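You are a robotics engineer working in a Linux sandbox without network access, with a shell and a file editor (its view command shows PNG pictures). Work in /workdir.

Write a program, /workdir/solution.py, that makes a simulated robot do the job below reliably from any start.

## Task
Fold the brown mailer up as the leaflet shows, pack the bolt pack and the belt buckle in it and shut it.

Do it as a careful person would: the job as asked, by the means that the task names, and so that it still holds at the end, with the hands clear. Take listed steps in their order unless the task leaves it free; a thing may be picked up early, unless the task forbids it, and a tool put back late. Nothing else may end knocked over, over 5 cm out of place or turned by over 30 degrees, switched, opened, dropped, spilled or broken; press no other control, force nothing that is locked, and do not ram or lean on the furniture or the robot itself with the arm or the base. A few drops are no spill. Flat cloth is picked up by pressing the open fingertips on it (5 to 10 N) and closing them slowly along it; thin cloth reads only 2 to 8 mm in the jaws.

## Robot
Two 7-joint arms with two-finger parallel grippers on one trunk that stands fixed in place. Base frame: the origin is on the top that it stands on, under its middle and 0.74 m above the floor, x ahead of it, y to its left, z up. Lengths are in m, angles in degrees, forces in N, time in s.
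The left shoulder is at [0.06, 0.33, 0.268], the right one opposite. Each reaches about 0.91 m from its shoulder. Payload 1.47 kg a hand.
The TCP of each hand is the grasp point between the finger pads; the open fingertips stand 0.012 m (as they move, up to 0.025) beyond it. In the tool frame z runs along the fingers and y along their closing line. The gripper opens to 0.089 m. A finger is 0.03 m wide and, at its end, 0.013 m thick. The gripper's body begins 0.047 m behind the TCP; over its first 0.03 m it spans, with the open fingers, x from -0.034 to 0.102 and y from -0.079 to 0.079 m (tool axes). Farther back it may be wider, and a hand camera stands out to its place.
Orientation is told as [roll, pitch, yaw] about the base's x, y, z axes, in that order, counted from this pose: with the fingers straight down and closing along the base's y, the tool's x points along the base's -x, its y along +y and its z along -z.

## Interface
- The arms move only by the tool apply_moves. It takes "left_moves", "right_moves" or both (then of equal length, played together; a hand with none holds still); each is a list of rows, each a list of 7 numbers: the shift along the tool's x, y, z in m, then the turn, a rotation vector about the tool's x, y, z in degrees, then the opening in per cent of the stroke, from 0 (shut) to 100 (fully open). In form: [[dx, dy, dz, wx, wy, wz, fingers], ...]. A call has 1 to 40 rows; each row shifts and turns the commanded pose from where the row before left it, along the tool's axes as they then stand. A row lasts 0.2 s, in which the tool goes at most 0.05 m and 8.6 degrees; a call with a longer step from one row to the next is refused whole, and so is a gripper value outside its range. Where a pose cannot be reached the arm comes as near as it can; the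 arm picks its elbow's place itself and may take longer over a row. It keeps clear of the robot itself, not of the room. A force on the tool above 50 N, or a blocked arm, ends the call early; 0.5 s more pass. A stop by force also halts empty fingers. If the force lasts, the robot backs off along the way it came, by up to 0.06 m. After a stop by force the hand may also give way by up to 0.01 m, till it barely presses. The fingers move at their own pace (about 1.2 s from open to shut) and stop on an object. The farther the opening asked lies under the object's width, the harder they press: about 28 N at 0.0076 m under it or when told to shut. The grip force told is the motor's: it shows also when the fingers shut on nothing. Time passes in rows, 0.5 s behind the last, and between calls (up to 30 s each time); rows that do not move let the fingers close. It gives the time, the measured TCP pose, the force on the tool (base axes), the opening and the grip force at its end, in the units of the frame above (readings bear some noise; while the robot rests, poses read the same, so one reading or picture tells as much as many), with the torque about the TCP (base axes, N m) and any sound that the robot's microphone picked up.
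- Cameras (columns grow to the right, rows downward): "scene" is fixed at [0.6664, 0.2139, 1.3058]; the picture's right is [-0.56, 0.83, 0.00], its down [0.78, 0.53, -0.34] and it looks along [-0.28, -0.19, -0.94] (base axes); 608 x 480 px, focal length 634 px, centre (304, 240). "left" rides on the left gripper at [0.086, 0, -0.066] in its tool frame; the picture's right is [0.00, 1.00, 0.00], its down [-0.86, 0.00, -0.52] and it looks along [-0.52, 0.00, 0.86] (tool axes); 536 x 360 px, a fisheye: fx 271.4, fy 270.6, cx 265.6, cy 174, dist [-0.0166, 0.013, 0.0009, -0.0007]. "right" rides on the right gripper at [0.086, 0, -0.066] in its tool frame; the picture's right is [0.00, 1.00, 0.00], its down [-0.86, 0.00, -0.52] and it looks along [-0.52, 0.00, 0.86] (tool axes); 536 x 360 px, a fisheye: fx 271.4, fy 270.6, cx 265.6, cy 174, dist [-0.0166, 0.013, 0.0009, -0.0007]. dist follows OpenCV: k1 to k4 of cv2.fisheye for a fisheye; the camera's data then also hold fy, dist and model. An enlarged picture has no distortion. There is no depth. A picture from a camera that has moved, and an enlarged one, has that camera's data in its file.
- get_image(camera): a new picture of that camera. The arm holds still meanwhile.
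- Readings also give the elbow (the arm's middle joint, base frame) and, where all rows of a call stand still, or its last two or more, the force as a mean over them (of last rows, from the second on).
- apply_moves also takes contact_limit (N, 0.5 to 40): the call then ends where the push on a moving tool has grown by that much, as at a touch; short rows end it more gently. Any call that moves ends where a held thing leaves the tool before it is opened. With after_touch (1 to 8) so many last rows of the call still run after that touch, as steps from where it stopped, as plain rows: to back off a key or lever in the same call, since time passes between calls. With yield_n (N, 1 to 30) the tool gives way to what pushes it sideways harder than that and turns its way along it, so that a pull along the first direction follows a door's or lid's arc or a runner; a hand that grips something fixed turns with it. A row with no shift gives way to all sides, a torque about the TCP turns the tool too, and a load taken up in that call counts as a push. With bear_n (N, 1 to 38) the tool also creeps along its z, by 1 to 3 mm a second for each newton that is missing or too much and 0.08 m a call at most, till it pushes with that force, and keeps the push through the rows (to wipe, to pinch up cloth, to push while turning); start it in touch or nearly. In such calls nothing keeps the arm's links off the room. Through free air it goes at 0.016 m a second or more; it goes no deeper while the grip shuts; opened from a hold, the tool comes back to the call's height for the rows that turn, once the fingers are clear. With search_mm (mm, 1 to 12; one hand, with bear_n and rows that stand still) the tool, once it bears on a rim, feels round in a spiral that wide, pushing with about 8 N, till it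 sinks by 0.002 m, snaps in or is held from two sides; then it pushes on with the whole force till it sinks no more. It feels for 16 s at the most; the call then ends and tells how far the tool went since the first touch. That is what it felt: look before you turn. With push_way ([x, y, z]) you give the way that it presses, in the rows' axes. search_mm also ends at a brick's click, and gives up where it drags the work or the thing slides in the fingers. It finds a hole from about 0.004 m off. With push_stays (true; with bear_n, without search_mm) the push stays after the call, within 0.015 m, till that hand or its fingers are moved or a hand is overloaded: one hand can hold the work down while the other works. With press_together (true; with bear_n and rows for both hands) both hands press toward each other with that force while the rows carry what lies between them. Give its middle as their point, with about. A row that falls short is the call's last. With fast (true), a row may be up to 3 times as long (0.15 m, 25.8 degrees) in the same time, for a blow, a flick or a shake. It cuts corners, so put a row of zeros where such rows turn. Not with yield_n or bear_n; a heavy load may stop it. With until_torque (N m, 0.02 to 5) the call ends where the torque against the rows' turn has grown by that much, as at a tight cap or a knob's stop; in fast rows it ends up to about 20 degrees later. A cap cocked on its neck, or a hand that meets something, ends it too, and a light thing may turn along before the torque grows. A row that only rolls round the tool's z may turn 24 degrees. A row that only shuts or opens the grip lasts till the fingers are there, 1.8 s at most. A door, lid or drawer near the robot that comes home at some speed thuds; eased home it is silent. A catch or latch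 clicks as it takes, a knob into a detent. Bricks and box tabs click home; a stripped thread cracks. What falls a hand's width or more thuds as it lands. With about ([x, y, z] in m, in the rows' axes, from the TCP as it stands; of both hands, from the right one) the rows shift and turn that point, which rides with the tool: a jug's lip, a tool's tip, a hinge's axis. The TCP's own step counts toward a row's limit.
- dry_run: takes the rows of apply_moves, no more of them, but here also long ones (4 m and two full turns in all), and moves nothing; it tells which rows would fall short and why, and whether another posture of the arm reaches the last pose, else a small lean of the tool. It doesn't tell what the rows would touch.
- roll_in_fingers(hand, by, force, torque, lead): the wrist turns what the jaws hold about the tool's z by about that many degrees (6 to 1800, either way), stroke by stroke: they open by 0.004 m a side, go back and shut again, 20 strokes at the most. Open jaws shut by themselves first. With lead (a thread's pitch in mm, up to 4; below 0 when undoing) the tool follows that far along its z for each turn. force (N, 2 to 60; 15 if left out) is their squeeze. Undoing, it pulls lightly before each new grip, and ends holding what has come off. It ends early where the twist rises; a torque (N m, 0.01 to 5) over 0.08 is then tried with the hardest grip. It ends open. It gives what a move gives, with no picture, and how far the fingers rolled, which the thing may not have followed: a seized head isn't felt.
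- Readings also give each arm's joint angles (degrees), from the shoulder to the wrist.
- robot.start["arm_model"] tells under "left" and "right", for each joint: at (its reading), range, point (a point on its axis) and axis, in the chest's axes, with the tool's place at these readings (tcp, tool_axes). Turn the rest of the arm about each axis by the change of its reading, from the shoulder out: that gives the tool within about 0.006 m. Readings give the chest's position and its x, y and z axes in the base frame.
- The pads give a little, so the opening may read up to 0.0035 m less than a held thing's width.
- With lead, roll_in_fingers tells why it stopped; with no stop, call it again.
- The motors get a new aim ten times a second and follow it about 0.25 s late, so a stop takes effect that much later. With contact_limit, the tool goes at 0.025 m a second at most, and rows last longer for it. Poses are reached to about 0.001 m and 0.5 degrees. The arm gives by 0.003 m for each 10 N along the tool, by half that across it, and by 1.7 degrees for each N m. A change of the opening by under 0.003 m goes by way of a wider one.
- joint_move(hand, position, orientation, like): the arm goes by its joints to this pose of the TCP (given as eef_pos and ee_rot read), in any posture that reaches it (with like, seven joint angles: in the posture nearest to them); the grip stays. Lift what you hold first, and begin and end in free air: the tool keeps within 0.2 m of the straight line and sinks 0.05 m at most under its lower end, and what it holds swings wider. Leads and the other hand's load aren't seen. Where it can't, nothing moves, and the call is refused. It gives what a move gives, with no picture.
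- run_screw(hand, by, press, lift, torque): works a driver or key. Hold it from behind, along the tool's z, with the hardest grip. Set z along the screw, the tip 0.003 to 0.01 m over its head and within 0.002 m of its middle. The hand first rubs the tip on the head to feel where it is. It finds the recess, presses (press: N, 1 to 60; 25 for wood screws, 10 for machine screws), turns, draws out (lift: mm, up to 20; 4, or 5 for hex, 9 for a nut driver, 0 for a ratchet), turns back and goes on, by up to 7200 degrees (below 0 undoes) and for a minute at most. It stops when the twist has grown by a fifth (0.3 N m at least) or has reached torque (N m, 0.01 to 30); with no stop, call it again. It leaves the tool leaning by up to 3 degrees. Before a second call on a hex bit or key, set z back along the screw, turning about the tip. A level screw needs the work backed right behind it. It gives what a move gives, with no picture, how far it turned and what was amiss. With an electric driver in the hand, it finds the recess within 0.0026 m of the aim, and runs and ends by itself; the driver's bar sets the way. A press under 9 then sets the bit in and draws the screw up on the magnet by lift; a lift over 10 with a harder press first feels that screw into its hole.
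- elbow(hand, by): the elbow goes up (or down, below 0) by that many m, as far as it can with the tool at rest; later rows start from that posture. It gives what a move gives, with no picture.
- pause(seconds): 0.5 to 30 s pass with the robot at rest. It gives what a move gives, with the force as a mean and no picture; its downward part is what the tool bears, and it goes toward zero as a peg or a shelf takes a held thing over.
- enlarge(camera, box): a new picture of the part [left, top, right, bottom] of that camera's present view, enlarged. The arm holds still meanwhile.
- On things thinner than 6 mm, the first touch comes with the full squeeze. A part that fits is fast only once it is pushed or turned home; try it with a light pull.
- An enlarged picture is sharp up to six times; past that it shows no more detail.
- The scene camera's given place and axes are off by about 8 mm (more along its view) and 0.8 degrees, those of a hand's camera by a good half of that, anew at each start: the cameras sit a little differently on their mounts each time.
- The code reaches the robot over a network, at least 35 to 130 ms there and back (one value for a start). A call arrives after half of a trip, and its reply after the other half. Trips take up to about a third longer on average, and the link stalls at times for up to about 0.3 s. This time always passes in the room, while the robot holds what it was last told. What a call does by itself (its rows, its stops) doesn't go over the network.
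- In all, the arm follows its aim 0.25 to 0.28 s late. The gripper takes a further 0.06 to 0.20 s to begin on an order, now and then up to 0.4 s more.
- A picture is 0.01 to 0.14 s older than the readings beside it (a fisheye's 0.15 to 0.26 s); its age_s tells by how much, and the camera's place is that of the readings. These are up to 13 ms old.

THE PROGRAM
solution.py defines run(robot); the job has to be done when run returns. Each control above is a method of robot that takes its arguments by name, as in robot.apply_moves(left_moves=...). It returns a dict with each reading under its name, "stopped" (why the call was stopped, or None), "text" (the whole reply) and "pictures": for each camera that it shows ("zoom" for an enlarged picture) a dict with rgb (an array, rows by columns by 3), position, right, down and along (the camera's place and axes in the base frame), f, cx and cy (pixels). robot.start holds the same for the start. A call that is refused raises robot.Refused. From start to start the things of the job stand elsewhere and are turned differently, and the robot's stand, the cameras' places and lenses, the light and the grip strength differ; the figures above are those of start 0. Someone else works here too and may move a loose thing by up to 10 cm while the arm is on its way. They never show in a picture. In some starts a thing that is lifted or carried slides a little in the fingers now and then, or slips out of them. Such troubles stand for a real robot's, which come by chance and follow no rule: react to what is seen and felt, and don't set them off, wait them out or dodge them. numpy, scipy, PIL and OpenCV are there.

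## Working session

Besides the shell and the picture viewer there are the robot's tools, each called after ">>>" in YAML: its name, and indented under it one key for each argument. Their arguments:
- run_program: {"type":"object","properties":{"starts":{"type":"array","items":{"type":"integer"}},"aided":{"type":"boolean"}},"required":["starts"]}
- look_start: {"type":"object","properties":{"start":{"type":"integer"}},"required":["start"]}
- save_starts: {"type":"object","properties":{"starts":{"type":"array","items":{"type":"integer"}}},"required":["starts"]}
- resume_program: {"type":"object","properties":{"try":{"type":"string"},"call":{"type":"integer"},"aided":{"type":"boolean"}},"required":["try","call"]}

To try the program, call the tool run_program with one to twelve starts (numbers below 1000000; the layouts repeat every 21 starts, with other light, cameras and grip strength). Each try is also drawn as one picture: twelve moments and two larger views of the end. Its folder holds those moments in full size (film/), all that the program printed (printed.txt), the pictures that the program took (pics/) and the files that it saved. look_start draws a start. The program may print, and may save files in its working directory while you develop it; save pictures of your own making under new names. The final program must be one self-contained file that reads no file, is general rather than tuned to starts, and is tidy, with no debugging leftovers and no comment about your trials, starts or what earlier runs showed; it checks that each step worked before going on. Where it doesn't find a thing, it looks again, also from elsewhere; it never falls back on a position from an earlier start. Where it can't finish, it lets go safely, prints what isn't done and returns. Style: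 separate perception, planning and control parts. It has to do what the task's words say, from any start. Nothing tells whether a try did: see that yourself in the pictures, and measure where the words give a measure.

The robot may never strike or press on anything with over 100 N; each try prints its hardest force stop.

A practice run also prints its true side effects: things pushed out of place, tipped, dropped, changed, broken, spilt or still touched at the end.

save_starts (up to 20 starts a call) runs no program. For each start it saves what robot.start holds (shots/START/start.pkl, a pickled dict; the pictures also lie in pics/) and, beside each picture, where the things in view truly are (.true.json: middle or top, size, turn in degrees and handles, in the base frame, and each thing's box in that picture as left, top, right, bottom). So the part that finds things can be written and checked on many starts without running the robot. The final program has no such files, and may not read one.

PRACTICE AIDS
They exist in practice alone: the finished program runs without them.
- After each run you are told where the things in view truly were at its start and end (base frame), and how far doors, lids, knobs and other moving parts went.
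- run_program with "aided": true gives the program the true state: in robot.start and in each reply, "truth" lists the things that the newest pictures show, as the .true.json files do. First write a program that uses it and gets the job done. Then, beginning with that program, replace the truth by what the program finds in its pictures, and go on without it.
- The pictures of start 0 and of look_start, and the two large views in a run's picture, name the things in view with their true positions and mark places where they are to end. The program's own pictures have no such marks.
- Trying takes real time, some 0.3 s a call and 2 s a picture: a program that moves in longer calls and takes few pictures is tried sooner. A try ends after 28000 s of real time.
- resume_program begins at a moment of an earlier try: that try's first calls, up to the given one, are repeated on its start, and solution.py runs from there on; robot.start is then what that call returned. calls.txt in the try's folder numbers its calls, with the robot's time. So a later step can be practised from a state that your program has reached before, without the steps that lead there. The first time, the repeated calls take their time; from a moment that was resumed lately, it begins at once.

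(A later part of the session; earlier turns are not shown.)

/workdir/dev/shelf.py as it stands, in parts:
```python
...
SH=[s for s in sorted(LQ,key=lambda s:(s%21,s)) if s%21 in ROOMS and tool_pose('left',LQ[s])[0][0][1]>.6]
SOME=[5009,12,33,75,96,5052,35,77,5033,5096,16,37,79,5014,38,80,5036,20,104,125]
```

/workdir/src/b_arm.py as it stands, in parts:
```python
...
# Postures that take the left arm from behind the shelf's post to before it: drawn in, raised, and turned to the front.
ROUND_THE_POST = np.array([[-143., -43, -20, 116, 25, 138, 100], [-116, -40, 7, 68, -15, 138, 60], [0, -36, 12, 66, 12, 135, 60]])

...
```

```bash
cd /workdir; sed -i 's/\[-116, -40, 7, 68, -15, 138, 60\], \[0, -36, 12, 66, 12, 135, 60\]/[-116, -42, 9, 66, -22, 144, 56], [3, -36, 12, 63, 15, 138, 70]/' src/b_arm.py; grep -n ROUND_THE_POST src/b_arm.py; dev/mk.sh e13
```

```text
35:ROUND_THE_POST = np.array([[-143., -43, -20, 116, 25, 138, 100], [-116, -42, 9, 66, -22, 144, 56], [3, -36, 12, 63, 15, 138, 70]])
```

>>> run_program:
  starts: [5009,33,96,35,77,5096,16,79,38,104,125,5091]
  aided: true

```text
start 5009: the program ran to its end; ended at 78 s after 45 calls; force stops 0; side effects: none; picture: runs/076_start5009/film.png
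truly, at the start (base frame, m): brown mailer middle [0.238, 0.043, 0.002], turned 63.0 degrees; bolt pack middle [0.139, -0.243, 0.009], turned 129.0 degrees; brown mailer inside top [0.234, 0.045, 0.003], turned 63.0 degrees; belt buckle middle [0.179, 0.375, 0.011], turned -35.0 degrees; brown mailer front wall middle [0.316, 0.003, 0.002], turned to 0.0 degrees (shut 90.0, open 0.0); brown mailer left front ear middle [0.262, -0.099, 0.002], turned to -0.0 degrees (shut 90.0, open 0.0); brown mailer right front ear middle [0.367, 0.106, 0.002], turned to -0.0 degrees (shut 90.0, open 0.0); brown mailer left outer wall middle [0.181, -0.068, 0.002], turned to -0.0 degrees (shut 90.0, open 0.0); brown mailer left wall top middle [0.165, -0.099, 0.002], turned to 0.0 degrees (shut 90.0, open 0.0); brown mailer left inner wall middle [0.149, -0.13, 0.002], turned to 0.0 degrees (shut 90.0, open 0.0); brown mailer right outer wall middle [0.295, 0.154, 0.002], turned to -0.0 degrees (shut 90.0, open 0.0); brown mailer right wall top middle [0.311, 0.185, 0.002], turned to 0.0 degrees (shut 90.0, open 0.0); brown mailer right inner wall middle [0.326, 0.216, 0.002], turned to 0.0 degrees (shut 90.0, open 0.0); brown mailer back wall middle [0.159, 0.083, 0.002], turned to -0.0 degrees (shut 90.0, open 0.0); memory key middle [0.28, -0.419, 0.014], turned 82.0 degrees; brown mailer left back ear middle [0.108, -0.02, 0.002], turned to 0.0 degrees (shut 90.0, open 0.0)
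truly, at the end (base frame, m): brown mailer middle [0.238, 0.043, 0.002], turned 63.0 degrees; bolt pack middle [0.139, -0.243, 0.009], turned 129.0 degrees; brown mailer inside top [0.234, 0.045, 0.003], turned 63.0 degrees; belt buckle middle [0.179, 0.375, 0.011], turned -35.0 degrees; memory key middle [0.28, -0.419, 0.014], turned 82.0 degrees; brown mailer right inner wall middle [0.326, 0.216, 0.002], turned to 0.0 degrees (shut 90.0, open 0.0); memory key middle [0.28, -0.477, 0.014], turned 86.0 degrees; brown mailer right wall top middle [0.311, 0.185, 0.002], turned to 0.0 degrees (shut 90.0, open 0.0); memory key middle [0.28, -0.535, 0.014], turned 90.0 degrees; switch slider middle [0.205, -0.419, 0.017], turned 102.0 degrees; brown mailer right outer wall middle [0.295, 0.154, 0.002], turned to -0.0 degrees (shut 90.0, open 0.0); switch slider middle [0.205, -0.477, 0.017], turned 96.0 degrees; brown mailer right front ear middle [0.367, 0.106, 0.002], turned to -0.0 degrees (shut 90.0, open 0.0); switch slider middle [0.205, -0.535, 0.017], turned 90.0 degrees; brown mailer right back ear middle [0.213, 0.185, 0.002], turned to 0.0 degrees (shut 90.0, open 0.0); relay middle [0.135, -0.42, 0.008], turned 90.0 degrees
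truly, parts that move: brown mailer front wall turns from 90 (shut) to 0 (open) degrees: 0 at the start, 0 to 0 on the way, 0 at the end; brown mailer left front ear turns from 90 (shut) to 0 (open) degrees: -0 at the start, -0 to -0 on the way, -0 at the end; brown mailer right front ear turns from 90 (shut) to 0 (open) degrees: -0 at the start, -0 to -0 on the way, -0 at the end; brown mailer left outer wall turns from 90 (shut) to 0 (open) degrees: -0 at the start, -0 to -0 on the way, -0 at the end; brown mailer left wall top turns from 90 (shut) to 0 (open) degrees: 0 at the start, 0 to 0 on the way, 0 at the end; brown mailer left inner wall turns from 90 (shut) to 0 (open) degrees: 0 at the start, 0 to 0 on the way, 0 at the end; brown mailer right outer wall turns from 90 (shut) to 0 (open) degrees: -0 at the start, -0 to -0 on the way, -0 at the end; brown mailer right wall top turns from 90 (shut) to 0 (open) degrees: 0 at the start, 0 to 0 on the way, 0 at the end
The mailer is folded, packed and shut.

start 33: the program ran to its end; ended at 78 s after 43 calls; force stops 0; side effects: none; picture: runs/076_start33/film.png
truly, at the start (base frame, m): brown mailer middle [0.198, 0.073, 0.002], turned 95.0 degrees; bolt pack middle [0.123, -0.202, 0.009], turned 47.0 degrees; brown mailer inside top [0.194, 0.072, 0.003], turned 95.0 degrees; belt buckle middle [0.222, 0.397, 0.011], turned 142.0 degrees; brown mailer left front ear middle [0.294, -0.035, 0.002], turned to -0.0 degrees (shut 90.0, open 0.0); brown mailer front wall middle [0.286, 0.08, 0.002], turned to 0.0 degrees (shut 90.0, open 0.0); brown mailer right front ear middle [0.275, 0.194, 0.002], turned to -0.0 degrees (shut 90.0, open 0.0); brown mailer left outer wall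 middle [0.209, -0.052, 0.002], turned to -0.0 degrees (shut 90.0, open 0.0); brown mailer left wall top middle [0.212, -0.087, 0.002], turned to 0.0 degrees (shut 90.0, open 0.0); brown mailer left inner wall middle [0.214, -0.121, 0.002], turned to 0.0 degrees (shut 90.0, open 0.0)
truly, at the end (base frame, m): brown mailer middle [0.198, 0.073, 0.002], turned 95.0 degrees; bolt pack middle [0.123, -0.202, 0.009], turned 47.0 degrees; brown mailer inside top [0.194, 0.072, 0.003], turned 95.0 degrees; belt buckle middle [0.222, 0.397, 0.011], turned 142.0 degrees; memory key middle [0.28, -0.419, 0.014], turned 82.0 degrees; memory key middle [0.28, -0.477, 0.014], turned 86.0 degrees; memory key middle [0.28, -0.535, 0.014], turned 90.0 degrees; brown mailer right front ear middle [0.275, 0.194, 0.002], turned to -0.0 degrees (shut 90.0, open 0.0); switch slider middle [0.205, -0.419, 0.017], turned 102.0 degrees; switch slider middle [0.205, -0.477, 0.017], turned 96.0 degrees; brown mailer right inner wall middle [0.182, 0.266, 0.002], turned to 0.0 degrees (shut 90.0, open 0.0); switch slider middle [0.205, -0.535, 0.017], turned 90.0 degrees; brown mailer right wall top middle [0.185, 0.232, 0.002], turned to 0.0 degrees (shut 90.0, open 0.0); brown mailer right outer wall middle [0.188, 0.197, 0.002], turned to -0.0 degrees (shut 90.0, open 0.0); relay middle [0.135, -0.42, 0.008], turned 90.0 degrees; brown mailer front wall middle [0.286, 0.08, 0.002], turned to 0.0 degrees (shut 90.0, open 0.0)
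truly, parts that move: brown mailer left front ear turns from 90 (shut) to 0 (open) degrees: -0 at the start, -0 to -0 on the way, -0 at the end; brown mailer front wall turns from 90 (shut) to 0 (open) degrees: 0 at the start, 0 to 0 on the way, 0 at the end; brown mailer right front ear turns from 90 (shut) to 0 (open) degrees: -0 at the start, -0 to -0 on the way, -0 at the end; brown mailer left outer wall turns from 90 (shut) to 0 (open) degrees: -0 at the start, -0 to -0 on the way, -0 at the end; brown mailer left wall top turns from 90 (shut) to 0 (open) degrees: 0 at the start, 0 to 0 on the way, 0 at the end; brown mailer left inner wall turns from 90 (shut) to 0 (open) degrees: 0 at the start, 0 to 0 on the way, 0 at the end; brown mailer left back ear turns from 90 (shut) to 0 (open) degrees: 0 at the start, 0 to 0 on the way, 0 at the end; brown mailer back wall turns from 90 (shut) to 0 (open) degrees: -0 at the start, -0 to -0 on the way, -0 at the end
The mailer is folded, packed and shut.

start 96: the program ran to its end; ended at 75 s after 42 calls; force stops 0; side effects: none; picture: runs/076_start96/film.png
truly, at the start (base frame, m): brown mailer middle [0.198, 0.073, 0.002], turned 95.0 degrees; bolt pack middle [0.123, -0.202, 0.009], turned 47.0 degrees; brown mailer inside top [0.194, 0.072, 0.003], turned 95.0 degrees; belt buckle middle [0.222, 0.397, 0.011], turned 142.0 degrees; safety goggles middle [-0.04, 0.75, 0.328], turned 90.0 degrees; brown mailer left front ear middle [0.294, -0.035, 0.002], turned to -0.0 degrees (shut 90.0, open 0.0); brown mailer front wall middle [0.286, 0.08, 0.002], turned to 0.0 degrees (shut 90.0, open 0.0); brown mailer right front ear middle [0.275, 0.194, 0.002], turned to -0.0 degrees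 (shut 90.0, open 0.0); brown mailer left outer wall middle [0.209, -0.052, 0.002], turned to -0.0 degrees (shut 90.0, open 0.0); brown mailer left wall top middle [0.212, -0.087, 0.002], turned to 0.0 degrees (shut 90.0, open 0.0); brown mailer left inner wall middle [0.214, -0.121, 0.002], turned to 0.0 degrees (shut 90.0, open 0.0); brown mailer right outer wall middle [0.188, 0.197, 0.002], turned to -0.0 degrees (shut 90.0, open 0.0); brown mailer right wall top middle [0.185, 0.232, 0.002], turned to 0.0 degrees (shut 90.0, open 0.0); brown mailer left back ear middle [0.121, -0.049, 0.002], turned to 0.0 degrees (shut 90.0, open 0.0); brown mailer back wall middle [0.11, 0.065, 0.002], turned to -0.0 degrees (shut 90.0, open 0.0)
truly, at the end (base frame, m): brown mailer middle [0.198, 0.073, 0.002], turned 95.0 degrees; bolt pack middle [0.123, -0.202, 0.009], turned 47.0 degrees; brown mailer inside top [0.194, 0.072, 0.003], turned 95.0 degrees; belt buckle middle [0.222, 0.397, 0.011], turned 142.0 degrees; memory key middle [0.28, -0.419, 0.014], turned 82.0 degrees; memory key middle [0.28, -0.477, 0.014], turned 86.0 degrees; memory key middle [0.28, -0.535, 0.014], turned 90.0 degrees; brown mailer right front ear middle [0.275, 0.194, 0.002], turned to -0.0 degrees (shut 90.0, open 0.0); switch slider middle [0.205, -0.419, 0.017], turned 102.0 degrees; switch slider middle [0.205, -0.477, 0.017], turned 96.0 degrees; brown mailer right inner wall middle [0.182, 0.266, 0.002], turned to 0.0 degrees (shut 90.0, open 0.0); switch slider middle [0.205, -0.535, 0.017], turned 90.0 degrees; brown mailer right wall top middle [0.185, 0.232, 0.002], turned to 0.0 degrees (shut 90.0, open 0.0); brown mailer right outer wall middle [0.188, 0.197, 0.002], turned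 to -0.0 degrees (shut 90.0, open 0.0); relay middle [0.135, -0.42, 0.008], turned 90.0 degrees; brown mailer front wall middle [0.286, 0.08, 0.002], turned to 0.0 degrees (shut 90.0, open 0.0)
truly, parts that move: brown mailer left front ear turns from 90 (shut) to 0 (open) degrees: -0 at the start, -0 to -0 on the way, -0 at the end; brown mailer front wall turns from 90 (shut) to 0 (open) degrees: 0 at the start, 0 to 0 on the way, 0 at the end; brown mailer right front ear turns from 90 (shut) to 0 (open) degrees: -0 at the start, -0 to -0 on the way, -0 at the end; brown mailer left outer wall turns from 90 (shut) to 0 (open) degrees: -0 at the start, -0 to -0 on the way, -0 at the end; brown mailer left wall top turns from 90 (shut) to 0 (open) degrees: 0 at the start, 0 to 0 on the way, 0 at the end; brown mailer left inner wall turns from 90 (shut) to 0 (open) degrees: 0 at the start, 0 to 0 on the way, 0 at the end; brown mailer right outer wall turns from 90 (shut) to 0 (open) degrees: -0 at the start, -0 to -0 on the way, -0 at the end; brown mailer right wall top turns from 90 (shut) to 0 (open) degrees: 0 at the start, 0 to 0 on the way, 0 at the end
The mailer is folded, packed and shut.

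start 35: the program ran to its end; ended at 74 s after 42 calls; force stops 0; side effects: none; picture: runs/076_start35/film.png
truly, at the start (base frame, m): brown mailer middle [0.216, 0.062, 0.002], turned 71.0 degrees; bolt pack middle [0.129, -0.211, 0.009], turned -74.0 degrees; brown mailer inside top [0.213, 0.063, 0.003], turned 71.0 degrees; belt buckle middle [0.263, 0.376, 0.011], turned 87.0 degrees; safety goggles middle [-0.04, 0.75, 0.328], turned 90.0 degrees; brown mailer front wall middle [0.299, 0.033, 0.002], turned to 0.0 degrees (shut 90.0, open 0.0); brown mailer right front ear middle [0.336, 0.142, 0.002], turned to -0.0 degrees (shut 90.0, open 0.0); brown mailer left front ear middle [0.261, -0.075, 0.002], turned to -0.0 degrees (shut 90.0, open 0.0); brown mailer right outer wall middle [0.257, 0.18, 0.002], turned to -0.0 degrees (shut 90.0, open 0.0); brown mailer right wall top middle [0.269, 0.213, 0.002], turned to 0.0 degrees (shut 90.0, open 0.0); brown mailer left outer wall middle [0.175, -0.056, 0.002], turned to -0.0 degrees (shut 90.0, open 0.0); brown mailer right inner wall middle [0.28, 0.245, 0.002], turned to 0.0 degrees (shut 90.0, open 0.0)
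truly, at the end (base frame, m): brown mailer middle [0.216, 0.062, 0.002], turned 71.0 degrees; bolt pack middle [0.129, -0.211, 0.009], turned -74.0 degrees; brown mailer inside top [0.213, 0.063, 0.003], turned 71.0 degrees; belt buckle middle [0.263, 0.376, 0.011], turned 87.0 degrees; memory key middle [0.28, -0.419, 0.014], turned 82.0 degrees; memory key middle [0.28, -0.477, 0.014], turned 86.0 degrees; brown mailer right inner wall middle [0.28, 0.245, 0.002], turned to 0.0 degrees (shut 90.0, open 0.0); memory key middle [0.28, -0.535, 0.014], turned 90.0 degrees; brown mailer right wall top middle [0.269, 0.213, 0.002], turned to 0.0 degrees (shut 90.0, open 0.0); switch slider middle [0.205, -0.419, 0.017], turned 102.0 degrees; brown mailer right front ear middle [0.336, 0.142, 0.002], turned to -0.0 degrees (shut 90.0, open 0.0); switch slider middle [0.205, -0.477, 0.017], turned 96.0 degrees; brown mailer right outer wall middle [0.257, 0.18, 0.002], turned to -0.0 degrees (shut 90.0, open 0.0); switch slider middle [0.205, -0.535, 0.017], turned 90.0 degrees; relay middle [0.135, -0.42, 0.008], turned 90.0 degrees; brown mailer right back ear middle [0.172, 0.199, 0.002], turned to 0.0 degrees (shut 90.0, open 0.0)
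truly, parts that move: brown mailer front wall turns from 90 (shut) to 0 (open) degrees: 0 at the start, 0 to 0 on the way, 0 at the end; brown mailer right front ear turns from 90 (shut) to 0 (open) degrees: -0 at the start, -0 to -0 on the way, -0 at the end; brown mailer left front ear turns from 90 (shut) to 0 (open) degrees: -0 at the start, -0 to -0 on the way, -0 at the end; brown mailer right outer wall turns from 90 (shut) to 0 (open) degrees: -0 at the start, -0 to -0 on the way, -0 at the end; brown mailer right wall top turns from 90 (shut) to 0 (open) degrees: 0 at the start, 0 to 0 on the way, 0 at the end; brown mailer left outer wall turns from 90 (shut) to 0 (open) degrees: -0 at the start, -0 to -0 on the way, -0 at the end; brown mailer right inner wall turns from 90 (shut) to 0 (open) degrees: 0 at the start, 0 to 0 on the way, 0 at the end; brown mailer left wall top turns from 90 (shut) to 0 (open) degrees: 0 at the start, 0 to 0 on the way, 0 at the end
The mailer is folded, packed and shut.

start 77: the program ran to its end; ended at 86 s after 41 calls; force stops 0; side effects: none; picture: runs/076_start77/film.png
truly, at the start (base frame, m): brown mailer middle [0.216, 0.062, 0.002], turned 71.0 degrees; bolt pack middle [0.129, -0.211, 0.009], turned -74.0 degrees; brown mailer inside top [0.213, 0.063, 0.003], turned 71.0 degrees; belt buckle middle [0.263, 0.376, 0.011], turned 87.0 degrees; ear defenders middle [-0.04, 1.05, 0.332], turned 90.0 degrees; safety goggles middle [-0.04, 0.75, 0.328], turned 90.0 degrees; brown mailer front wall middle [0.299, 0.033, 0.002], turned to 0.0 degrees (shut 90.0, open 0.0); brown mailer left front ear middle [0.261, -0.075, 0.002], turned to -0.0 degrees (shut 90.0, open 0.0); brown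 mailer right front ear middle [0.336, 0.142, 0.002], turned to -0.0 degrees (shut 90.0, open 0.0)
truly, at the end (base frame, m): brown mailer middle [0.216, 0.062, 0.002], turned 71.0 degrees; bolt pack middle [0.129, -0.211, 0.009], turned -74.0 degrees; brown mailer inside top [0.213, 0.063, 0.003], turned 71.0 degrees; belt buckle middle [0.263, 0.376, 0.011], turned 87.0 degrees; memory key middle [0.28, -0.419, 0.014], turned 82.0 degrees; memory key middle [0.28, -0.477, 0.014], turned 86.0 degrees; brown mailer right inner wall middle [0.28, 0.245, 0.002], turned to 0.0 degrees (shut 90.0, open 0.0); memory key middle [0.28, -0.535, 0.014], turned 90.0 degrees; brown mailer right wall top middle [0.269, 0.213, 0.002], turned to 0.0 degrees (shut 90.0, open 0.0); switch slider middle [0.205, -0.419, 0.017], turned 102.0 degrees; brown mailer right front ear middle [0.336, 0.142, 0.002], turned to -0.0 degrees (shut 90.0, open 0.0); switch slider middle [0.205, -0.477, 0.017], turned 96.0 degrees; brown mailer right outer wall middle [0.257, 0.18, 0.002], turned to -0.0 degrees (shut 90.0, open 0.0); switch slider middle [0.205, -0.535, 0.017], turned 90.0 degrees; relay middle [0.135, -0.42, 0.008], turned 90.0 degrees; brown mailer right back ear middle [0.172, 0.199, 0.002], turned to 0.0 degrees (shut 90.0, open 0.0)
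truly, parts that move: brown mailer front wall turns from 90 (shut) to 0 (open) degrees: 0 at the start, 0 to 0 on the way, 0 at the end; brown mailer left front ear turns from 90 (shut) to 0 (open) degrees: -0 at the start, -0 to -0 on the way, -0 at the end; brown mailer right front ear turns from 90 (shut) to 0 (open) degrees: -0 at the start, -0 to -0 on the way, -0 at the end; brown mailer left outer wall turns from 90 (shut) to 0 (open) degrees: -0 at the start, -0 to -0 on the way, -0 at the end; brown mailer left wall top turns from 90 (shut) to 0 (open) degrees: 0 at the start, 0 to 0 on the way, 0 at the end; brown mailer left inner wall turns from 90 (shut) to 0 (open) degrees: 0 at the start, 0 to 0 on the way, 0 at the end; brown mailer left back ear turns from 90 (shut) to 0 (open) degrees: 0 at the start, 0 to 0 on the way, 0 at the end; brown mailer back wall turns from 90 (shut) to 0 (open) degrees: -0 at the start, -0 to -0 on the way, -0 at the end
The mailer is folded, packed and shut.

start 5096: the program ran to its end; ended at 82 s after 45 calls; force stops 0; side effects: none; picture: runs/076_start5096/film.png
truly, at the start (base frame, m): brown mailer middle [0.216, 0.062, 0.002], turned 71.0 degrees; bolt pack middle [0.129, -0.211, 0.009], turned -74.0 degrees; brown mailer inside top [0.213, 0.063, 0.003], turned 71.0 degrees; belt buckle middle [0.263, 0.376, 0.011], turned 87.0 degrees; safety goggles middle [-0.04, 0.75, 0.328], turned 90.0 degrees; brown mailer front wall middle [0.299, 0.033, 0.002], turned to 0.0 degrees (shut 90.0, open 0.0); brown mailer left front ear middle [0.261, -0.075, 0.002], turned to -0.0 degrees (shut 90.0, open 0.0); brown mailer right front ear middle [0.336, 0.142, 0.002], turned to -0.0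 degrees (shut 90.0, open 0.0); brown mailer left outer wall middle [0.175, -0.056, 0.002], turned to -0.0 degrees (shut 90.0, open 0.0); brown mailer left wall top middle [0.164, -0.089, 0.002], turned to 0.0 degrees (shut 90.0, open 0.0); brown mailer left inner wall middle [0.153, -0.122, 0.002], turned to 0.0 degrees (shut 90.0, open 0.0); brown mailer right outer wall middle [0.257, 0.18, 0.002], turned to -0.0 degrees (shut 90.0, open 0.0); brown mailer right wall top middle [0.269, 0.213, 0.002], turned to 0.0 degrees (shut 90.0, open 0.0); brown mailer back wall middle [0.133, 0.091, 0.002], turned to -0.0 degrees (shut 90.0, open 0.0); brown mailer left back ear middle [0.097, -0.018, 0.002], turned to 0.0 degrees (shut 90.0, open 0.0)
truly, at the end (base frame, m): brown mailer middle [0.216, 0.062, 0.002], turned 71.0 degrees; bolt pack middle [0.129, -0.211, 0.009], turned -74.0 degrees; brown mailer inside top [0.213, 0.063, 0.003], turned 71.0 degrees; belt buckle middle [0.263, 0.376, 0.011], turned 87.0 degrees; memory key middle [0.28, -0.419, 0.014], turned 82.0 degrees; memory key middle [0.28, -0.477, 0.014], turned 86.0 degrees; brown mailer right inner wall middle [0.28, 0.245, 0.002], turned to 0.0 degrees (shut 90.0, open 0.0); memory key middle [0.28, -0.535, 0.014], turned 90.0 degrees; brown mailer right wall top middle [0.269, 0.213, 0.002], turned to 0.0 degrees (shut 90.0, open 0.0); switch slider middle [0.205, -0.419, 0.017], turned 102.0 degrees; brown mailer right front ear middle [0.336, 0.142, 0.002], turned to -0.0 degrees (shut 90.0, open 0.0); switch slider middle [0.205, -0.477, 0.017], turned 96.0 degrees; brown mailer right outer wall middle [0.257, 0.18, 0.002], turned to -0.0 degrees (shut 90.0, open 0.0); switch slider middle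 [0.205, -0.535, 0.017], turned 90.0 degrees; relay middle [0.135, -0.42, 0.008], turned 90.0 degrees; brown mailer right back ear middle [0.172, 0.199, 0.002], turned to 0.0 degrees (shut 90.0, open 0.0)
truly, parts that move: brown mailer front wall turns from 90 (shut) to 0 (open) degrees: 0 at the start, 0 to 0 on the way, 0 at the end; brown mailer left front ear turns from 90 (shut) to 0 (open) degrees: -0 at the start, -0 to -0 on the way, -0 at the end; brown mailer right front ear turns from 90 (shut) to 0 (open) degrees: -0 at the start, -0 to -0 on the way, -0 at the end; brown mailer left outer wall turns from 90 (shut) to 0 (open) degrees: -0 at the start, -0 to -0 on the way, -0 at the end; brown mailer left wall top turns from 90 (shut) to 0 (open) degrees: 0 at the start, 0 to 0 on the way, 0 at the end; brown mailer left inner wall turns from 90 (shut) to 0 (open) degrees: 0 at the start, 0 to 0 on the way, 0 at the end; brown mailer right outer wall turns from 90 (shut) to 0 (open) degrees: -0 at the start, -0 to -0 on the way, -0 at the end; brown mailer right wall top turns from 90 (shut) to 0 (open) degrees: 0 at the start, 0 to 0 on the way, 0 at the end
The mailer is folded, packed and shut.

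start 16: the program ran to its end; ended at 73 s after 43 calls; force stops 0; side effects: none; picture: runs/076_start16/film.png
truly, at the start (base frame, m): brown mailer middle [0.212, 0.074, 0.002], turned 106.0 degrees; bolt pack middle [0.29, -0.337, 0.009], turned 127.0 degrees; brown mailer inside top [0.208, 0.073, 0.003], turned 106.0 degrees; belt buckle middle [0.251, 0.412, 0.011], turned -76.0 degrees; safety goggles middle [-0.04, 0.7, 0.328], turned 90.0 degrees; brown mailer left front ear middle [0.327, -0.013, 0.002], turned to -0.0 degrees (shut 90.0, open 0.0); brown mailer left inner wall middle [0.265, -0.113, 0.002], turned to 0.0 degrees (shut 90.0, open 0.0); brown mailer left wall top middle [0.256, -0.08, 0.002], turned to 0.0 degrees (shut 90.0, open 0.0); brown mailer left outer wall middle [0.246, -0.046, 0.002], turned to -0.0 degrees (shut 90.0, open 0.0); brown mailer front wall middle [0.296, 0.098, 0.002], turned to 0.0 degrees (shut 90.0, open 0.0); brown mailer left back ear middle [0.16, -0.06, 0.002], turned to 0.0 degrees (shut 90.0, open 0.0); brown mailer right front ear middle [0.263, 0.208, 0.002], turned to -0.0 degrees (shut 90.0, open 0.0)
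truly, at the end (base frame, m): brown mailer middle [0.212, 0.074, 0.002], turned 106.0 degrees; bolt pack middle [0.29, -0.337, 0.009], turned 127.0 degrees; brown mailer inside top [0.208, 0.073, 0.003], turned 106.0 degrees; belt buckle middle [0.251, 0.412, 0.011], turned -76.0 degrees; brown mailer right front ear middle [0.263, 0.208, 0.002], turned to -0.0 degrees (shut 90.0, open 0.0); memory key middle [0.28, -0.469, 0.014], turned 82.0 degrees; brown mailer left inner wall middle [0.265, -0.113, 0.002], turned to 0.0 degrees (shut 90.0, open 0.0); brown mailer left wall top middle [0.256, -0.08, 0.002], turned to 0.0 degrees (shut 90.0, open 0.0); memory key middle [0.28, -0.527, 0.014], turned 86.0 degrees; brown mailer left front ear middle [0.327, -0.013, 0.002], turned to -0.0 degrees (shut 90.0, open 0.0); switch slider middle [0.205, -0.469, 0.017], turned 102.0 degrees; brown mailer front wall middle [0.296, 0.098, 0.002], turned to 0.0 degrees (shut 90.0, open 0.0); brown mailer right inner wall middle [0.158, 0.261, 0.002], turned to 0.0 degrees (shut 90.0, open 0.0); brown mailer left outer wall middle [0.246, -0.046, 0.002], turned to -0.0 degrees (shut 90.0, open 0.0); brown mailer right wall top middle [0.167, 0.228, 0.002], turned to 0.0 degrees (shut 90.0, open 0.0); brown mailer right outer wall middle [0.177, 0.194, 0.002], turned to -0.0 degrees (shut 90.0, open 0.0)
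truly, parts that move: brown mailer left front ear turns from 90 (shut) to 0 (open) degrees: -0 at the start, -0 to -0 on the way, -0 at the end; brown mailer left inner wall turns from 90 (shut) to 0 (open) degrees: 0 at the start, 0 to 0 on the way, 0 at the end; brown mailer left wall top turns from 90 (shut) to 0 (open) degrees: 0 at the start, 0 to 0 on the way, 0 at the end; brown mailer left outer wall turns from 90 (shut) to 0 (open) degrees: -0 at the start, -0 to -0 on the way, -0 at the end; brown mailer front wall turns from 90 (shut) to 0 (open) degrees: 0 at the start, 0 to 0 on the way, 0 at the end; brown mailer left back ear turns from 90 (shut) to 0 (open) degrees: 0 at the start, 0 to 0 on the way, 0 at the end; brown mailer right front ear turns from 90 (shut) to 0 (open) degrees: -0 at the start, -0 to -0 on the way, -0 at the end; brown mailer left lid wing turns from 90 (shut) to 0 (open) degrees: 0 at the start, 0 to 0 on the way, 0 at the end
The mailer is folded, packed and shut.

start 79: the program ran to its end; ended at 71 s after 43 calls; force stops 0; side effects: none; picture: runs/076_start79/film.png
truly, at the start (base frame, m): brown mailer middle [0.212, 0.074, 0.002], turned 106.0 degrees; bolt pack middle [0.29, -0.337, 0.009], turned 127.0 degrees; brown mailer inside top [0.208, 0.073, 0.003], turned 106.0 degrees; belt buckle middle [0.251, 0.412, 0.011], turned -76.0 degrees; safety goggles middle [-0.04, 0.7, 0.328], turned 90.0 degrees; brown mailer left front ear middle [0.327, -0.012, 0.002], turned to -0.0 degrees (shut 90.0, open 0.0); ear defenders middle [-0.04, 1.0, 0.332], turned 90.0 degrees; brown mailer left inner wall middle [0.265, -0.112, 0.002], turned to 0.0 degrees (shut 90.0, open 0.0); brown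 mailer left wall top middle [0.256, -0.08, 0.002], turned to 0.0 degrees (shut 90.0, open 0.0); brown mailer left outer wall middle [0.246, -0.046, 0.002], turned to -0.0 degrees (shut 90.0, open 0.0); brown mailer front wall middle [0.296, 0.098, 0.002], turned to 0.0 degrees (shut 90.0, open 0.0); brown mailer left back ear middle [0.16, -0.06, 0.002], turned to 0.0 degrees (shut 90.0, open 0.0); brown mailer back wall middle [0.127, 0.05, 0.002], turned to -0.0 degrees (shut 90.0, open 0.0); brown mailer left lid wing middle [0.073, -0.075, 0.002], turned to 0.0 degrees (shut 90.0, open 0.0); brown mailer right front ear middle [0.263, 0.209, 0.002], turned to -0.0 degrees (shut 90.0, open 0.0)
truly, at the end (base frame, m): brown mailer middle [0.212, 0.074, 0.002], turned 106.0 degrees; bolt pack middle [0.29, -0.337, 0.009], turned 127.0 degrees; brown mailer inside top [0.208, 0.073, 0.003], turned 106.0 degrees; belt buckle middle [0.251, 0.412, 0.011], turned -76.0 degrees; brown mailer right front ear middle [0.263, 0.209, 0.002], turned to -0.0 degrees (shut 90.0, open 0.0); memory key middle [0.28, -0.469, 0.014], turned 82.0 degrees; brown mailer left inner wall middle [0.265, -0.112, 0.002], turned to 0.0 degrees (shut 90.0, open 0.0); brown mailer left wall top middle [0.256, -0.08, 0.002], turned to 0.0 degrees (shut 90.0, open 0.0); memory key middle [0.28, -0.527, 0.014], turned 86.0 degrees; brown mailer left front ear middle [0.327, -0.012, 0.002], turned to -0.0 degrees (shut 90.0, open 0.0); switch slider middle [0.205, -0.469, 0.017], turned 102.0 degrees; brown mailer front wall middle [0.296, 0.098, 0.002], turned to 0.0 degrees (shut 90.0, open 0.0); brown mailer right inner wall middle [0.158, 0.261, 0.002], turned to 0.0 degrees (shut 90.0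, open 0.0); brown mailer left outer wall middle [0.246, -0.046, 0.002], turned to -0.0 degrees (shut 90.0, open 0.0); brown mailer right wall top middle [0.167, 0.228, 0.002], turned to 0.0 degrees (shut 90.0, open 0.0); brown mailer right outer wall middle [0.177, 0.194, 0.002], turned to -0.0 degrees (shut 90.0, open 0.0)
truly, parts that move: brown mailer left front ear turns from 90 (shut) to 0 (open) degrees: -0 at the start, -0 to -0 on the way, -0 at the end; brown mailer left inner wall turns from 90 (shut) to 0 (open) degrees: 0 at the start, 0 to 0 on the way, 0 at the end; brown mailer left wall top turns from 90 (shut) to 0 (open) degrees: 0 at the start, 0 to 0 on the way, 0 at the end; brown mailer left outer wall turns from 90 (shut) to 0 (open) degrees: -0 at the start, -0 to -0 on the way, -0 at the end; brown mailer front wall turns from 90 (shut) to 0 (open) degrees: 0 at the start, 0 to 0 on the way, 0 at the end; brown mailer left back ear turns from 90 (shut) to 0 (open) degrees: 0 at the start, 0 to 0 on the way, 0 at the end; brown mailer back wall turns from 90 (shut) to 0 (open) degrees: -0 at the start, -0 to -0 on the way, -0 at the end; brown mailer left lid wing turns from 90 (shut) to 0 (open) degrees: 0 at the start, 0 to 0 on the way, 0 at the end
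The mailer is folded, packed and shut.

start 38: the program ran to its end; ended at 82 s after 45 calls; force stops 0; side effects: none; picture: runs/076_start38/film.png
truly, at the start (base frame, m): brown mailer middle [0.21, 0.101, 0.002], turned 75.0 degrees; bolt pack middle [0.291, -0.259, 0.009], turned -9.0 degrees; brown mailer inside top [0.206, 0.102, 0.003], turned 75.0 degrees; belt buckle middle [0.19, 0.374, 0.011], turned -44.0 degrees; brown mailer left front ear middle [0.264, -0.032, 0.002], turned to -0.0 degrees (shut 90.0, open 0.0); brown mailer front wall middle [0.295, 0.078, 0.002], turned to 0.0 degrees (shut 90.0, open 0.0); brown mailer right front ear middle [0.323, 0.19, 0.002], turned to -0.0 degrees (shut 90.0, open 0.0); brown mailer left outer wall middle [0.178, -0.02, 0.002], turned to -0.0 degrees (shut 90.0, open 0.0); brown mailer left wall top middle [0.169, -0.053, 0.002], turned to 0.0 degrees (shut 90.0, open 0.0); brown mailer left inner wall middle [0.16, -0.086, 0.002], turned to 0.0 degrees (shut 90.0, open 0.0); brown mailer right outer wall middle [0.242, 0.222, 0.002], turned to -0.0 degrees (shut 90.0, open 0.0); brown mailer right wall top middle [0.251, 0.256, 0.002], turned to 0.0 degrees (shut 90.0, open 0.0); brown mailer left back ear middle [0.097, 0.012, 0.002], turned to 0.0 degrees (shut 90.0, open 0.0); brown mailer back wall middle [0.125, 0.124, 0.002], turned to -0.0 degrees (shut 90.0, open 0.0); brown mailer right inner wall middle [0.26, 0.289, 0.002], turned to 0.0 degrees (shut 90.0, open 0.0)
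truly, at the end (base frame, m): brown mailer middle [0.21, 0.101, 0.002], turned 75.0 degrees; bolt pack middle [0.291, -0.259, 0.009], turned -9.0 degrees; brown mailer inside top [0.206, 0.102, 0.003], turned 75.0 degrees; belt buckle middle [0.19, 0.374, 0.011], turned -44.0 degrees; memory key middle [0.28, -0.419, 0.014], turned 82.0 degrees; memory key middle [0.28, -0.477, 0.014], turned 86.0 degrees; brown mailer right inner wall middle [0.26, 0.289, 0.002], turned to 0.0 degrees (shut 90.0, open 0.0); brown mailer right front ear middle [0.323, 0.19, 0.002], turned to -0.0 degrees (shut 90.0, open 0.0); brown mailer right wall top middle [0.251, 0.256, 0.002], turned to 0.0 degrees (shut 90.0, open 0.0); memory key middle [0.28, -0.535, 0.014], turned 90.0 degrees; switch slider middle [0.205, -0.419, 0.017], turned 102.0 degrees; brown mailer right outer wall middle [0.242, 0.222, 0.002], turned to -0.0 degrees (shut 90.0, open 0.0); switch slider middle [0.205, -0.477, 0.017], turned 96.0 degrees; switch slider middle [0.205, -0.535, 0.017], turned 90.0 degrees; relay middle [0.135, -0.42, 0.008], turned 90.0 degrees; brown mailer right back ear middle [0.156, 0.235, 0.002], turned to 0.0 degrees (shut 90.0, open 0.0)
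truly, parts that move: brown mailer left front ear turns from 90 (shut) to 0 (open) degrees: -0 at the start, -0 to -0 on the way, -0 at the end; brown mailer front wall turns from 90 (shut) to 0 (open) degrees: 0 at the start, 0 to 0 on the way, 0 at the end; brown mailer right front ear turns from 90 (shut) to 0 (open) degrees: -0 at the start, -0 to -0 on the way, -0 at the end; brown mailer left outer wall turns from 90 (shut) to 0 (open) degrees: -0 at the start, -0 to -0 on the way, -0 at the end; brown mailer left wall top turns from 90 (shut) to 0 (open) degrees: 0 at the start, 0 to 0 on the way, 0 at the end; brown mailer left inner wall turns from 90 (shut) to 0 (open) degrees: 0 at the start, 0 to 0 on the way, 0 at the end; brown mailer right outer wall turns from 90 (shut) to 0 (open) degrees: -0 at the start, -0 to -0 on the way, -0 at the end; brown mailer right wall top turns from 90 (shut) to 0 (open) degrees: 0 at the start, 0 to 0 on the way, 0 at the end
The mailer is folded, packed and shut.

start 104: the program ran to its end; ended at 80 s after 47 calls; force stops 0; side effects: none; picture: runs/076_start104/film.png
truly, at the start (base frame, m): brown mailer middle [0.261, 0.064, 0.002], turned 103.0 degrees; bolt pack middle [0.115, -0.174, 0.009], turned -70.0 degrees; brown mailer inside top [0.257, 0.063, 0.003], turned 103.0 degrees; belt buckle middle [0.188, 0.417, 0.011], turned -18.0 degrees; safety goggles middle [-0.04, 0.75, 0.328], turned 90.0 degrees; brown mailer left front ear middle [0.372, -0.028, 0.002], turned to -0.0 degrees (shut 90.0, open 0.0); brown mailer front wall middle [0.347, 0.084, 0.002], turned to 0.0 degrees (shut 90.0, open 0.0); brown mailer left outer wall middle [0.289, -0.058, 0.002], turned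 to -0.0 degrees (shut 90.0, open 0.0); brown mailer left wall top middle [0.297, -0.092, 0.002], turned to 0.0 degrees (shut 90.0, open 0.0); brown mailer left inner wall middle [0.305, -0.125, 0.002], turned to 0.0 degrees (shut 90.0, open 0.0); brown mailer right front ear middle [0.32, 0.196, 0.002], turned to -0.0 degrees (shut 90.0, open 0.0); brown mailer left back ear middle [0.203, -0.067, 0.002], turned to 0.0 degrees (shut 90.0, open 0.0); brown mailer back wall middle [0.175, 0.044, 0.002], turned to -0.0 degrees (shut 90.0, open 0.0); brown mailer right outer wall middle [0.233, 0.186, 0.002], turned to -0.0 degrees (shut 90.0, open 0.0)
truly, at the end (base frame, m): brown mailer middle [0.261, 0.064, 0.002], turned 103.0 degrees; bolt pack middle [0.115, -0.174, 0.009], turned -70.0 degrees; brown mailer inside top [0.257, 0.063, 0.003], turned 103.0 degrees; belt buckle middle [0.188, 0.417, 0.011], turned -18.0 degrees; memory key middle [0.28, -0.419, 0.014], turned 82.0 degrees; memory key middle [0.28, -0.477, 0.014], turned 86.0 degrees; brown mailer right front ear middle [0.32, 0.196, 0.002], turned to -0.0 degrees (shut 90.0, open 0.0); memory key middle [0.28, -0.535, 0.014], turned 90.0 degrees; switch slider middle [0.205, -0.419, 0.017], turned 102.0 degrees; brown mailer right inner wall middle [0.218, 0.253, 0.002], turned to 0.0 degrees (shut 90.0, open 0.0); switch slider middle [0.205, -0.477, 0.017], turned 96.0 degrees; brown mailer right wall top middle [0.226, 0.22, 0.002], turned to 0.0 degrees (shut 90.0, open 0.0); brown mailer left inner wall middle [0.305, -0.125, 0.002], turned to 0.0 degrees (shut 90.0, open 0.0); brown mailer right outer wall middle [0.233, 0.186, 0.002], turned to -0.0 degrees (shut 90.0, open 0.0); switch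 slider middle [0.205, -0.535, 0.017], turned 90.0 degrees; brown mailer front wall middle [0.347, 0.084, 0.002], turned to 0.0 degrees (shut 90.0, open 0.0)
truly, parts that move: brown mailer left front ear turns from 90 (shut) to 0 (open) degrees: -0 at the start, -0 to -0 on the way, -0 at the end; brown mailer front wall turns from 90 (shut) to 0 (open) degrees: 0 at the start, 0 to 0 on the way, 0 at the end; brown mailer left outer wall turns from 90 (shut) to 0 (open) degrees: -0 at the start, -0 to -0 on the way, -0 at the end; brown mailer left wall top turns from 90 (shut) to 0 (open) degrees: 0 at the start, 0 to 0 on the way, 0 at the end; brown mailer left inner wall turns from 90 (shut) to 0 (open) degrees: 0 at the start, 0 to 0 on the way, 0 at the end; brown mailer right front ear turns from 90 (shut) to 0 (open) degrees: -0 at the start, -0 to -0 on the way, -0 at the end; brown mailer left back ear turns from 90 (shut) to 0 (open) degrees: 0 at the start, 0 to 0 on the way, 0 at the end; brown mailer back wall turns from 90 (shut) to 0 (open) degrees: -0 at the start, -0 to -0 on the way, -0 at the end
The mailer is folded, packed and shut.

start 125: the program ran to its end; ended at 87 s after 45 calls; force stops 0; side effects: none; picture: runs/076_start125/film.png
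truly, at the start (base frame, m): brown mailer middle [0.261, 0.064, 0.002], turned 103.0 degrees; bolt pack middle [0.115, -0.174, 0.009], turned -70.0 degrees; brown mailer inside top [0.257, 0.063, 0.003], turned 103.0 degrees; belt buckle middle [0.188, 0.417, 0.011], turned -18.0 degrees; brown mailer left front ear middle [0.372, -0.029, 0.002], turned to -0.0 degrees (shut 90.0, open 0.0); brown mailer front wall middle [0.347, 0.084, 0.002], turned to 0.0 degrees (shut 90.0, open 0.0); brown mailer left outer wall middle [0.289, -0.058, 0.002], turned to -0.0 degrees (shut 90.0, open 0.0); brown mailer left wall top middle [0.297, -0.092, 0.002], turned to 0.0 degrees (shut 90.0, open 0.0); brown mailer left inner wall middle [0.305, -0.125, 0.002], turned to 0.0 degrees (shut 90.0, open 0.0); brown mailer right front ear middle [0.32, 0.196, 0.002], turned to -0.0 degrees (shut 90.0, open 0.0); brown mailer left back ear middle [0.203, -0.067, 0.002], turned to 0.0 degrees (shut 90.0, open 0.0); brown mailer back wall middle [0.175, 0.044, 0.002], turned to -0.0 degrees (shut 90.0, open 0.0); brown mailer right outer wall middle [0.233, 0.186, 0.002], turned to -0.0 degrees (shut 90.0, open 0.0); brown mailer right wall top middle [0.226, 0.22, 0.002], turned to 0.0 degrees (shut 90.0, open 0.0)
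truly, at the end (base frame, m): brown mailer middle [0.261, 0.064, 0.002], turned 103.0 degrees; bolt pack middle [0.115, -0.174, 0.009], turned -70.0 degrees; brown mailer inside top [0.257, 0.063, 0.003], turned 103.0 degrees; belt buckle middle [0.188, 0.417, 0.011], turned -18.0 degrees; memory key middle [0.28, -0.419, 0.014], turned 82.0 degrees; memory key middle [0.28, -0.477, 0.014], turned 86.0 degrees; brown mailer right front ear middle [0.32, 0.196, 0.002], turned to -0.0 degrees (shut 90.0, open 0.0); memory key middle [0.28, -0.535, 0.014], turned 90.0 degrees; switch slider middle [0.205, -0.419, 0.017], turned 102.0 degrees; brown mailer right inner wall middle [0.218, 0.253, 0.002], turned to 0.0 degrees (shut 90.0, open 0.0); switch slider middle [0.205, -0.477, 0.017], turned 96.0 degrees; brown mailer right wall top middle [0.226, 0.22, 0.002], turned to 0.0 degrees (shut 90.0, open 0.0); brown mailer left inner wall middle [0.305, -0.125, 0.002], turned to 0.0 degrees (shut 90.0, open 0.0); brown mailer right outer wall middle [0.233, 0.186, 0.002], turned to -0.0 degrees (shut 90.0, open 0.0); switch slider middle [0.205, -0.535, 0.017], turned 90.0 degrees; brown mailer front wall middle [0.347, 0.084, 0.002], turned to 0.0 degrees (shut 90.0, open 0.0)
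truly, parts that move: brown mailer left front ear turns from 90 (shut) to 0 (open) degrees: -0 at the start, -0 to -0 on the way, -0 at the end; brown mailer front wall turns from 90 (shut) to 0 (open) degrees: 0 at the start, 0 to 0 on the way, 0 at the end; brown mailer left outer wall turns from 90 (shut) to 0 (open) degrees: -0 at the start, -0 to -0 on the way, -0 at the end; brown mailer left wall top turns from 90 (shut) to 0 (open) degrees: 0 at the start, 0 to 0 on the way, 0 at the end; brown mailer left inner wall turns from 90 (shut) to 0 (open) degrees: 0 at the start, 0 to 0 on the way, 0 at the end; brown mailer right front ear turns from 90 (shut) to 0 (open) degrees: -0 at the start, -0 to -0 on the way, -0 at the end; brown mailer left back ear turns from 90 (shut) to 0 (open) degrees: 0 at the start, 0 to 0 on the way, 0 at the end; brown mailer back wall turns from 90 (shut) to 0 (open) degrees: -0 at the start, -0 to -0 on the way, -0 at the end
The mailer is folded, packed and shut.

start 5091: the program ran to its end; ended at 86 s after 45 calls; force stops 0; side effects: none; picture: runs/076_start5091/film.png
truly, at the start (base frame, m): brown mailer middle [0.216, 0.113, 0.002], turned 118.0 degrees; bolt pack middle [0.196, -0.317, 0.009], turned 159.0 degrees; brown mailer inside top [0.212, 0.111, 0.003], turned 118.0 degrees; belt buckle middle [0.274, 0.394, 0.011], turned 89.0 degrees; safety goggles middle [-0.04, 0.75, 0.328], turned 90.0 degrees; brown mailer left inner wall middle [0.306, -0.059, 0.002], turned to 0.0 degrees (shut 90.0, open 0.0); brown mailer left wall top middle [0.29, -0.029, 0.002], turned to 0.0 degrees (shut 90.0, open 0.0); brown mailer left front ear middle [0.346, 0.051, 0.002], turned to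 -0.0 degrees (shut 90.0, open 0.0); brown mailer left outer wall middle [0.274, 0.002, 0.002], turned to -0.0 degrees (shut 90.0, open 0.0); brown mailer left back ear middle [0.192, -0.029, 0.002], turned to 0.0 degrees (shut 90.0, open 0.0); brown mailer front wall middle [0.294, 0.154, 0.002], turned to 0.0 degrees (shut 90.0, open 0.0); brown mailer back wall middle [0.138, 0.072, 0.002], turned to -0.0 degrees (shut 90.0, open 0.0); brown mailer left lid wing middle [0.11, -0.061, 0.002], turned to 0.0 degrees (shut 90.0, open 0.0)
truly, at the end (base frame, m): brown mailer middle [0.216, 0.113, 0.002], turned 118.0 degrees; bolt pack middle [0.196, -0.317, 0.009], turned 159.0 degrees; brown mailer inside top [0.212, 0.111, 0.003], turned 118.0 degrees; belt buckle middle [0.274, 0.394, 0.011], turned 89.0 degrees; memory key middle [0.28, -0.419, 0.014], turned 82.0 degrees; memory key middle [0.28, -0.477, 0.014], turned 86.0 degrees; memory key middle [0.28, -0.535, 0.014], turned 90.0 degrees; brown mailer right front ear middle [0.24, 0.255, 0.002], turned to -0.0 degrees (shut 90.0, open 0.0); switch slider middle [0.205, -0.419, 0.017], turned 102.0 degrees; brown mailer front wall middle [0.294, 0.154, 0.002], turned to 0.0 degrees (shut 90.0, open 0.0); switch slider middle [0.205, -0.477, 0.017], turned 96.0 degrees; relay middle [0.135, -0.42, 0.008], turned 90.0 degrees; brown mailer right outer wall middle [0.158, 0.224, 0.002], turned to -0.0 degrees (shut 90.0, open 0.0); brown mailer right wall top middle [0.142, 0.255, 0.002], turned to 0.0 degrees (shut 90.0, open 0.0); brown mailer left front ear middle [0.346, 0.051, 0.002], turned to -0.0 degrees (shut 90.0, open 0.0); fan key middle [0.135, -0.477, 0.014], turned 74.0 degrees
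truly, parts that move: brown mailer left inner wall turns from 90 (shut) to 0 (open) degrees: 0 at the start, 0 to 0 on the way, 0 at the end; brown mailer left wall top turns from 90 (shut) to 0 (open) degrees: 0 at the start, 0 to 0 on the way, 0 at the end; brown mailer left front ear turns from 90 (shut) to 0 (open) degrees: -0 at the start, -0 to -0 on the way, -0 at the end; brown mailer left outer wall turns from 90 (shut) to 0 (open) degrees: -0 at the start, -0 to -0 on the way, -0 at the end; brown mailer left back ear turns from 90 (shut) to 0 (open) degrees: 0 at the start, 0 to 0 on the way, 0 at the end; brown mailer front wall turns from 90 (shut) to 0 (open) degrees: 0 at the start, 0 to 0 on the way, 0 at the end; brown mailer back wall turns from 90 (shut) to 0 (open) degrees: -0 at the start, -0 to -0 on the way, -0 at the end; brown mailer left lid wing turns from 90 (shut) to 0 (open) degrees: 0 at the start, 0 to 0 on the way, 0 at the end
The mailer is folded, packed and shut.
```

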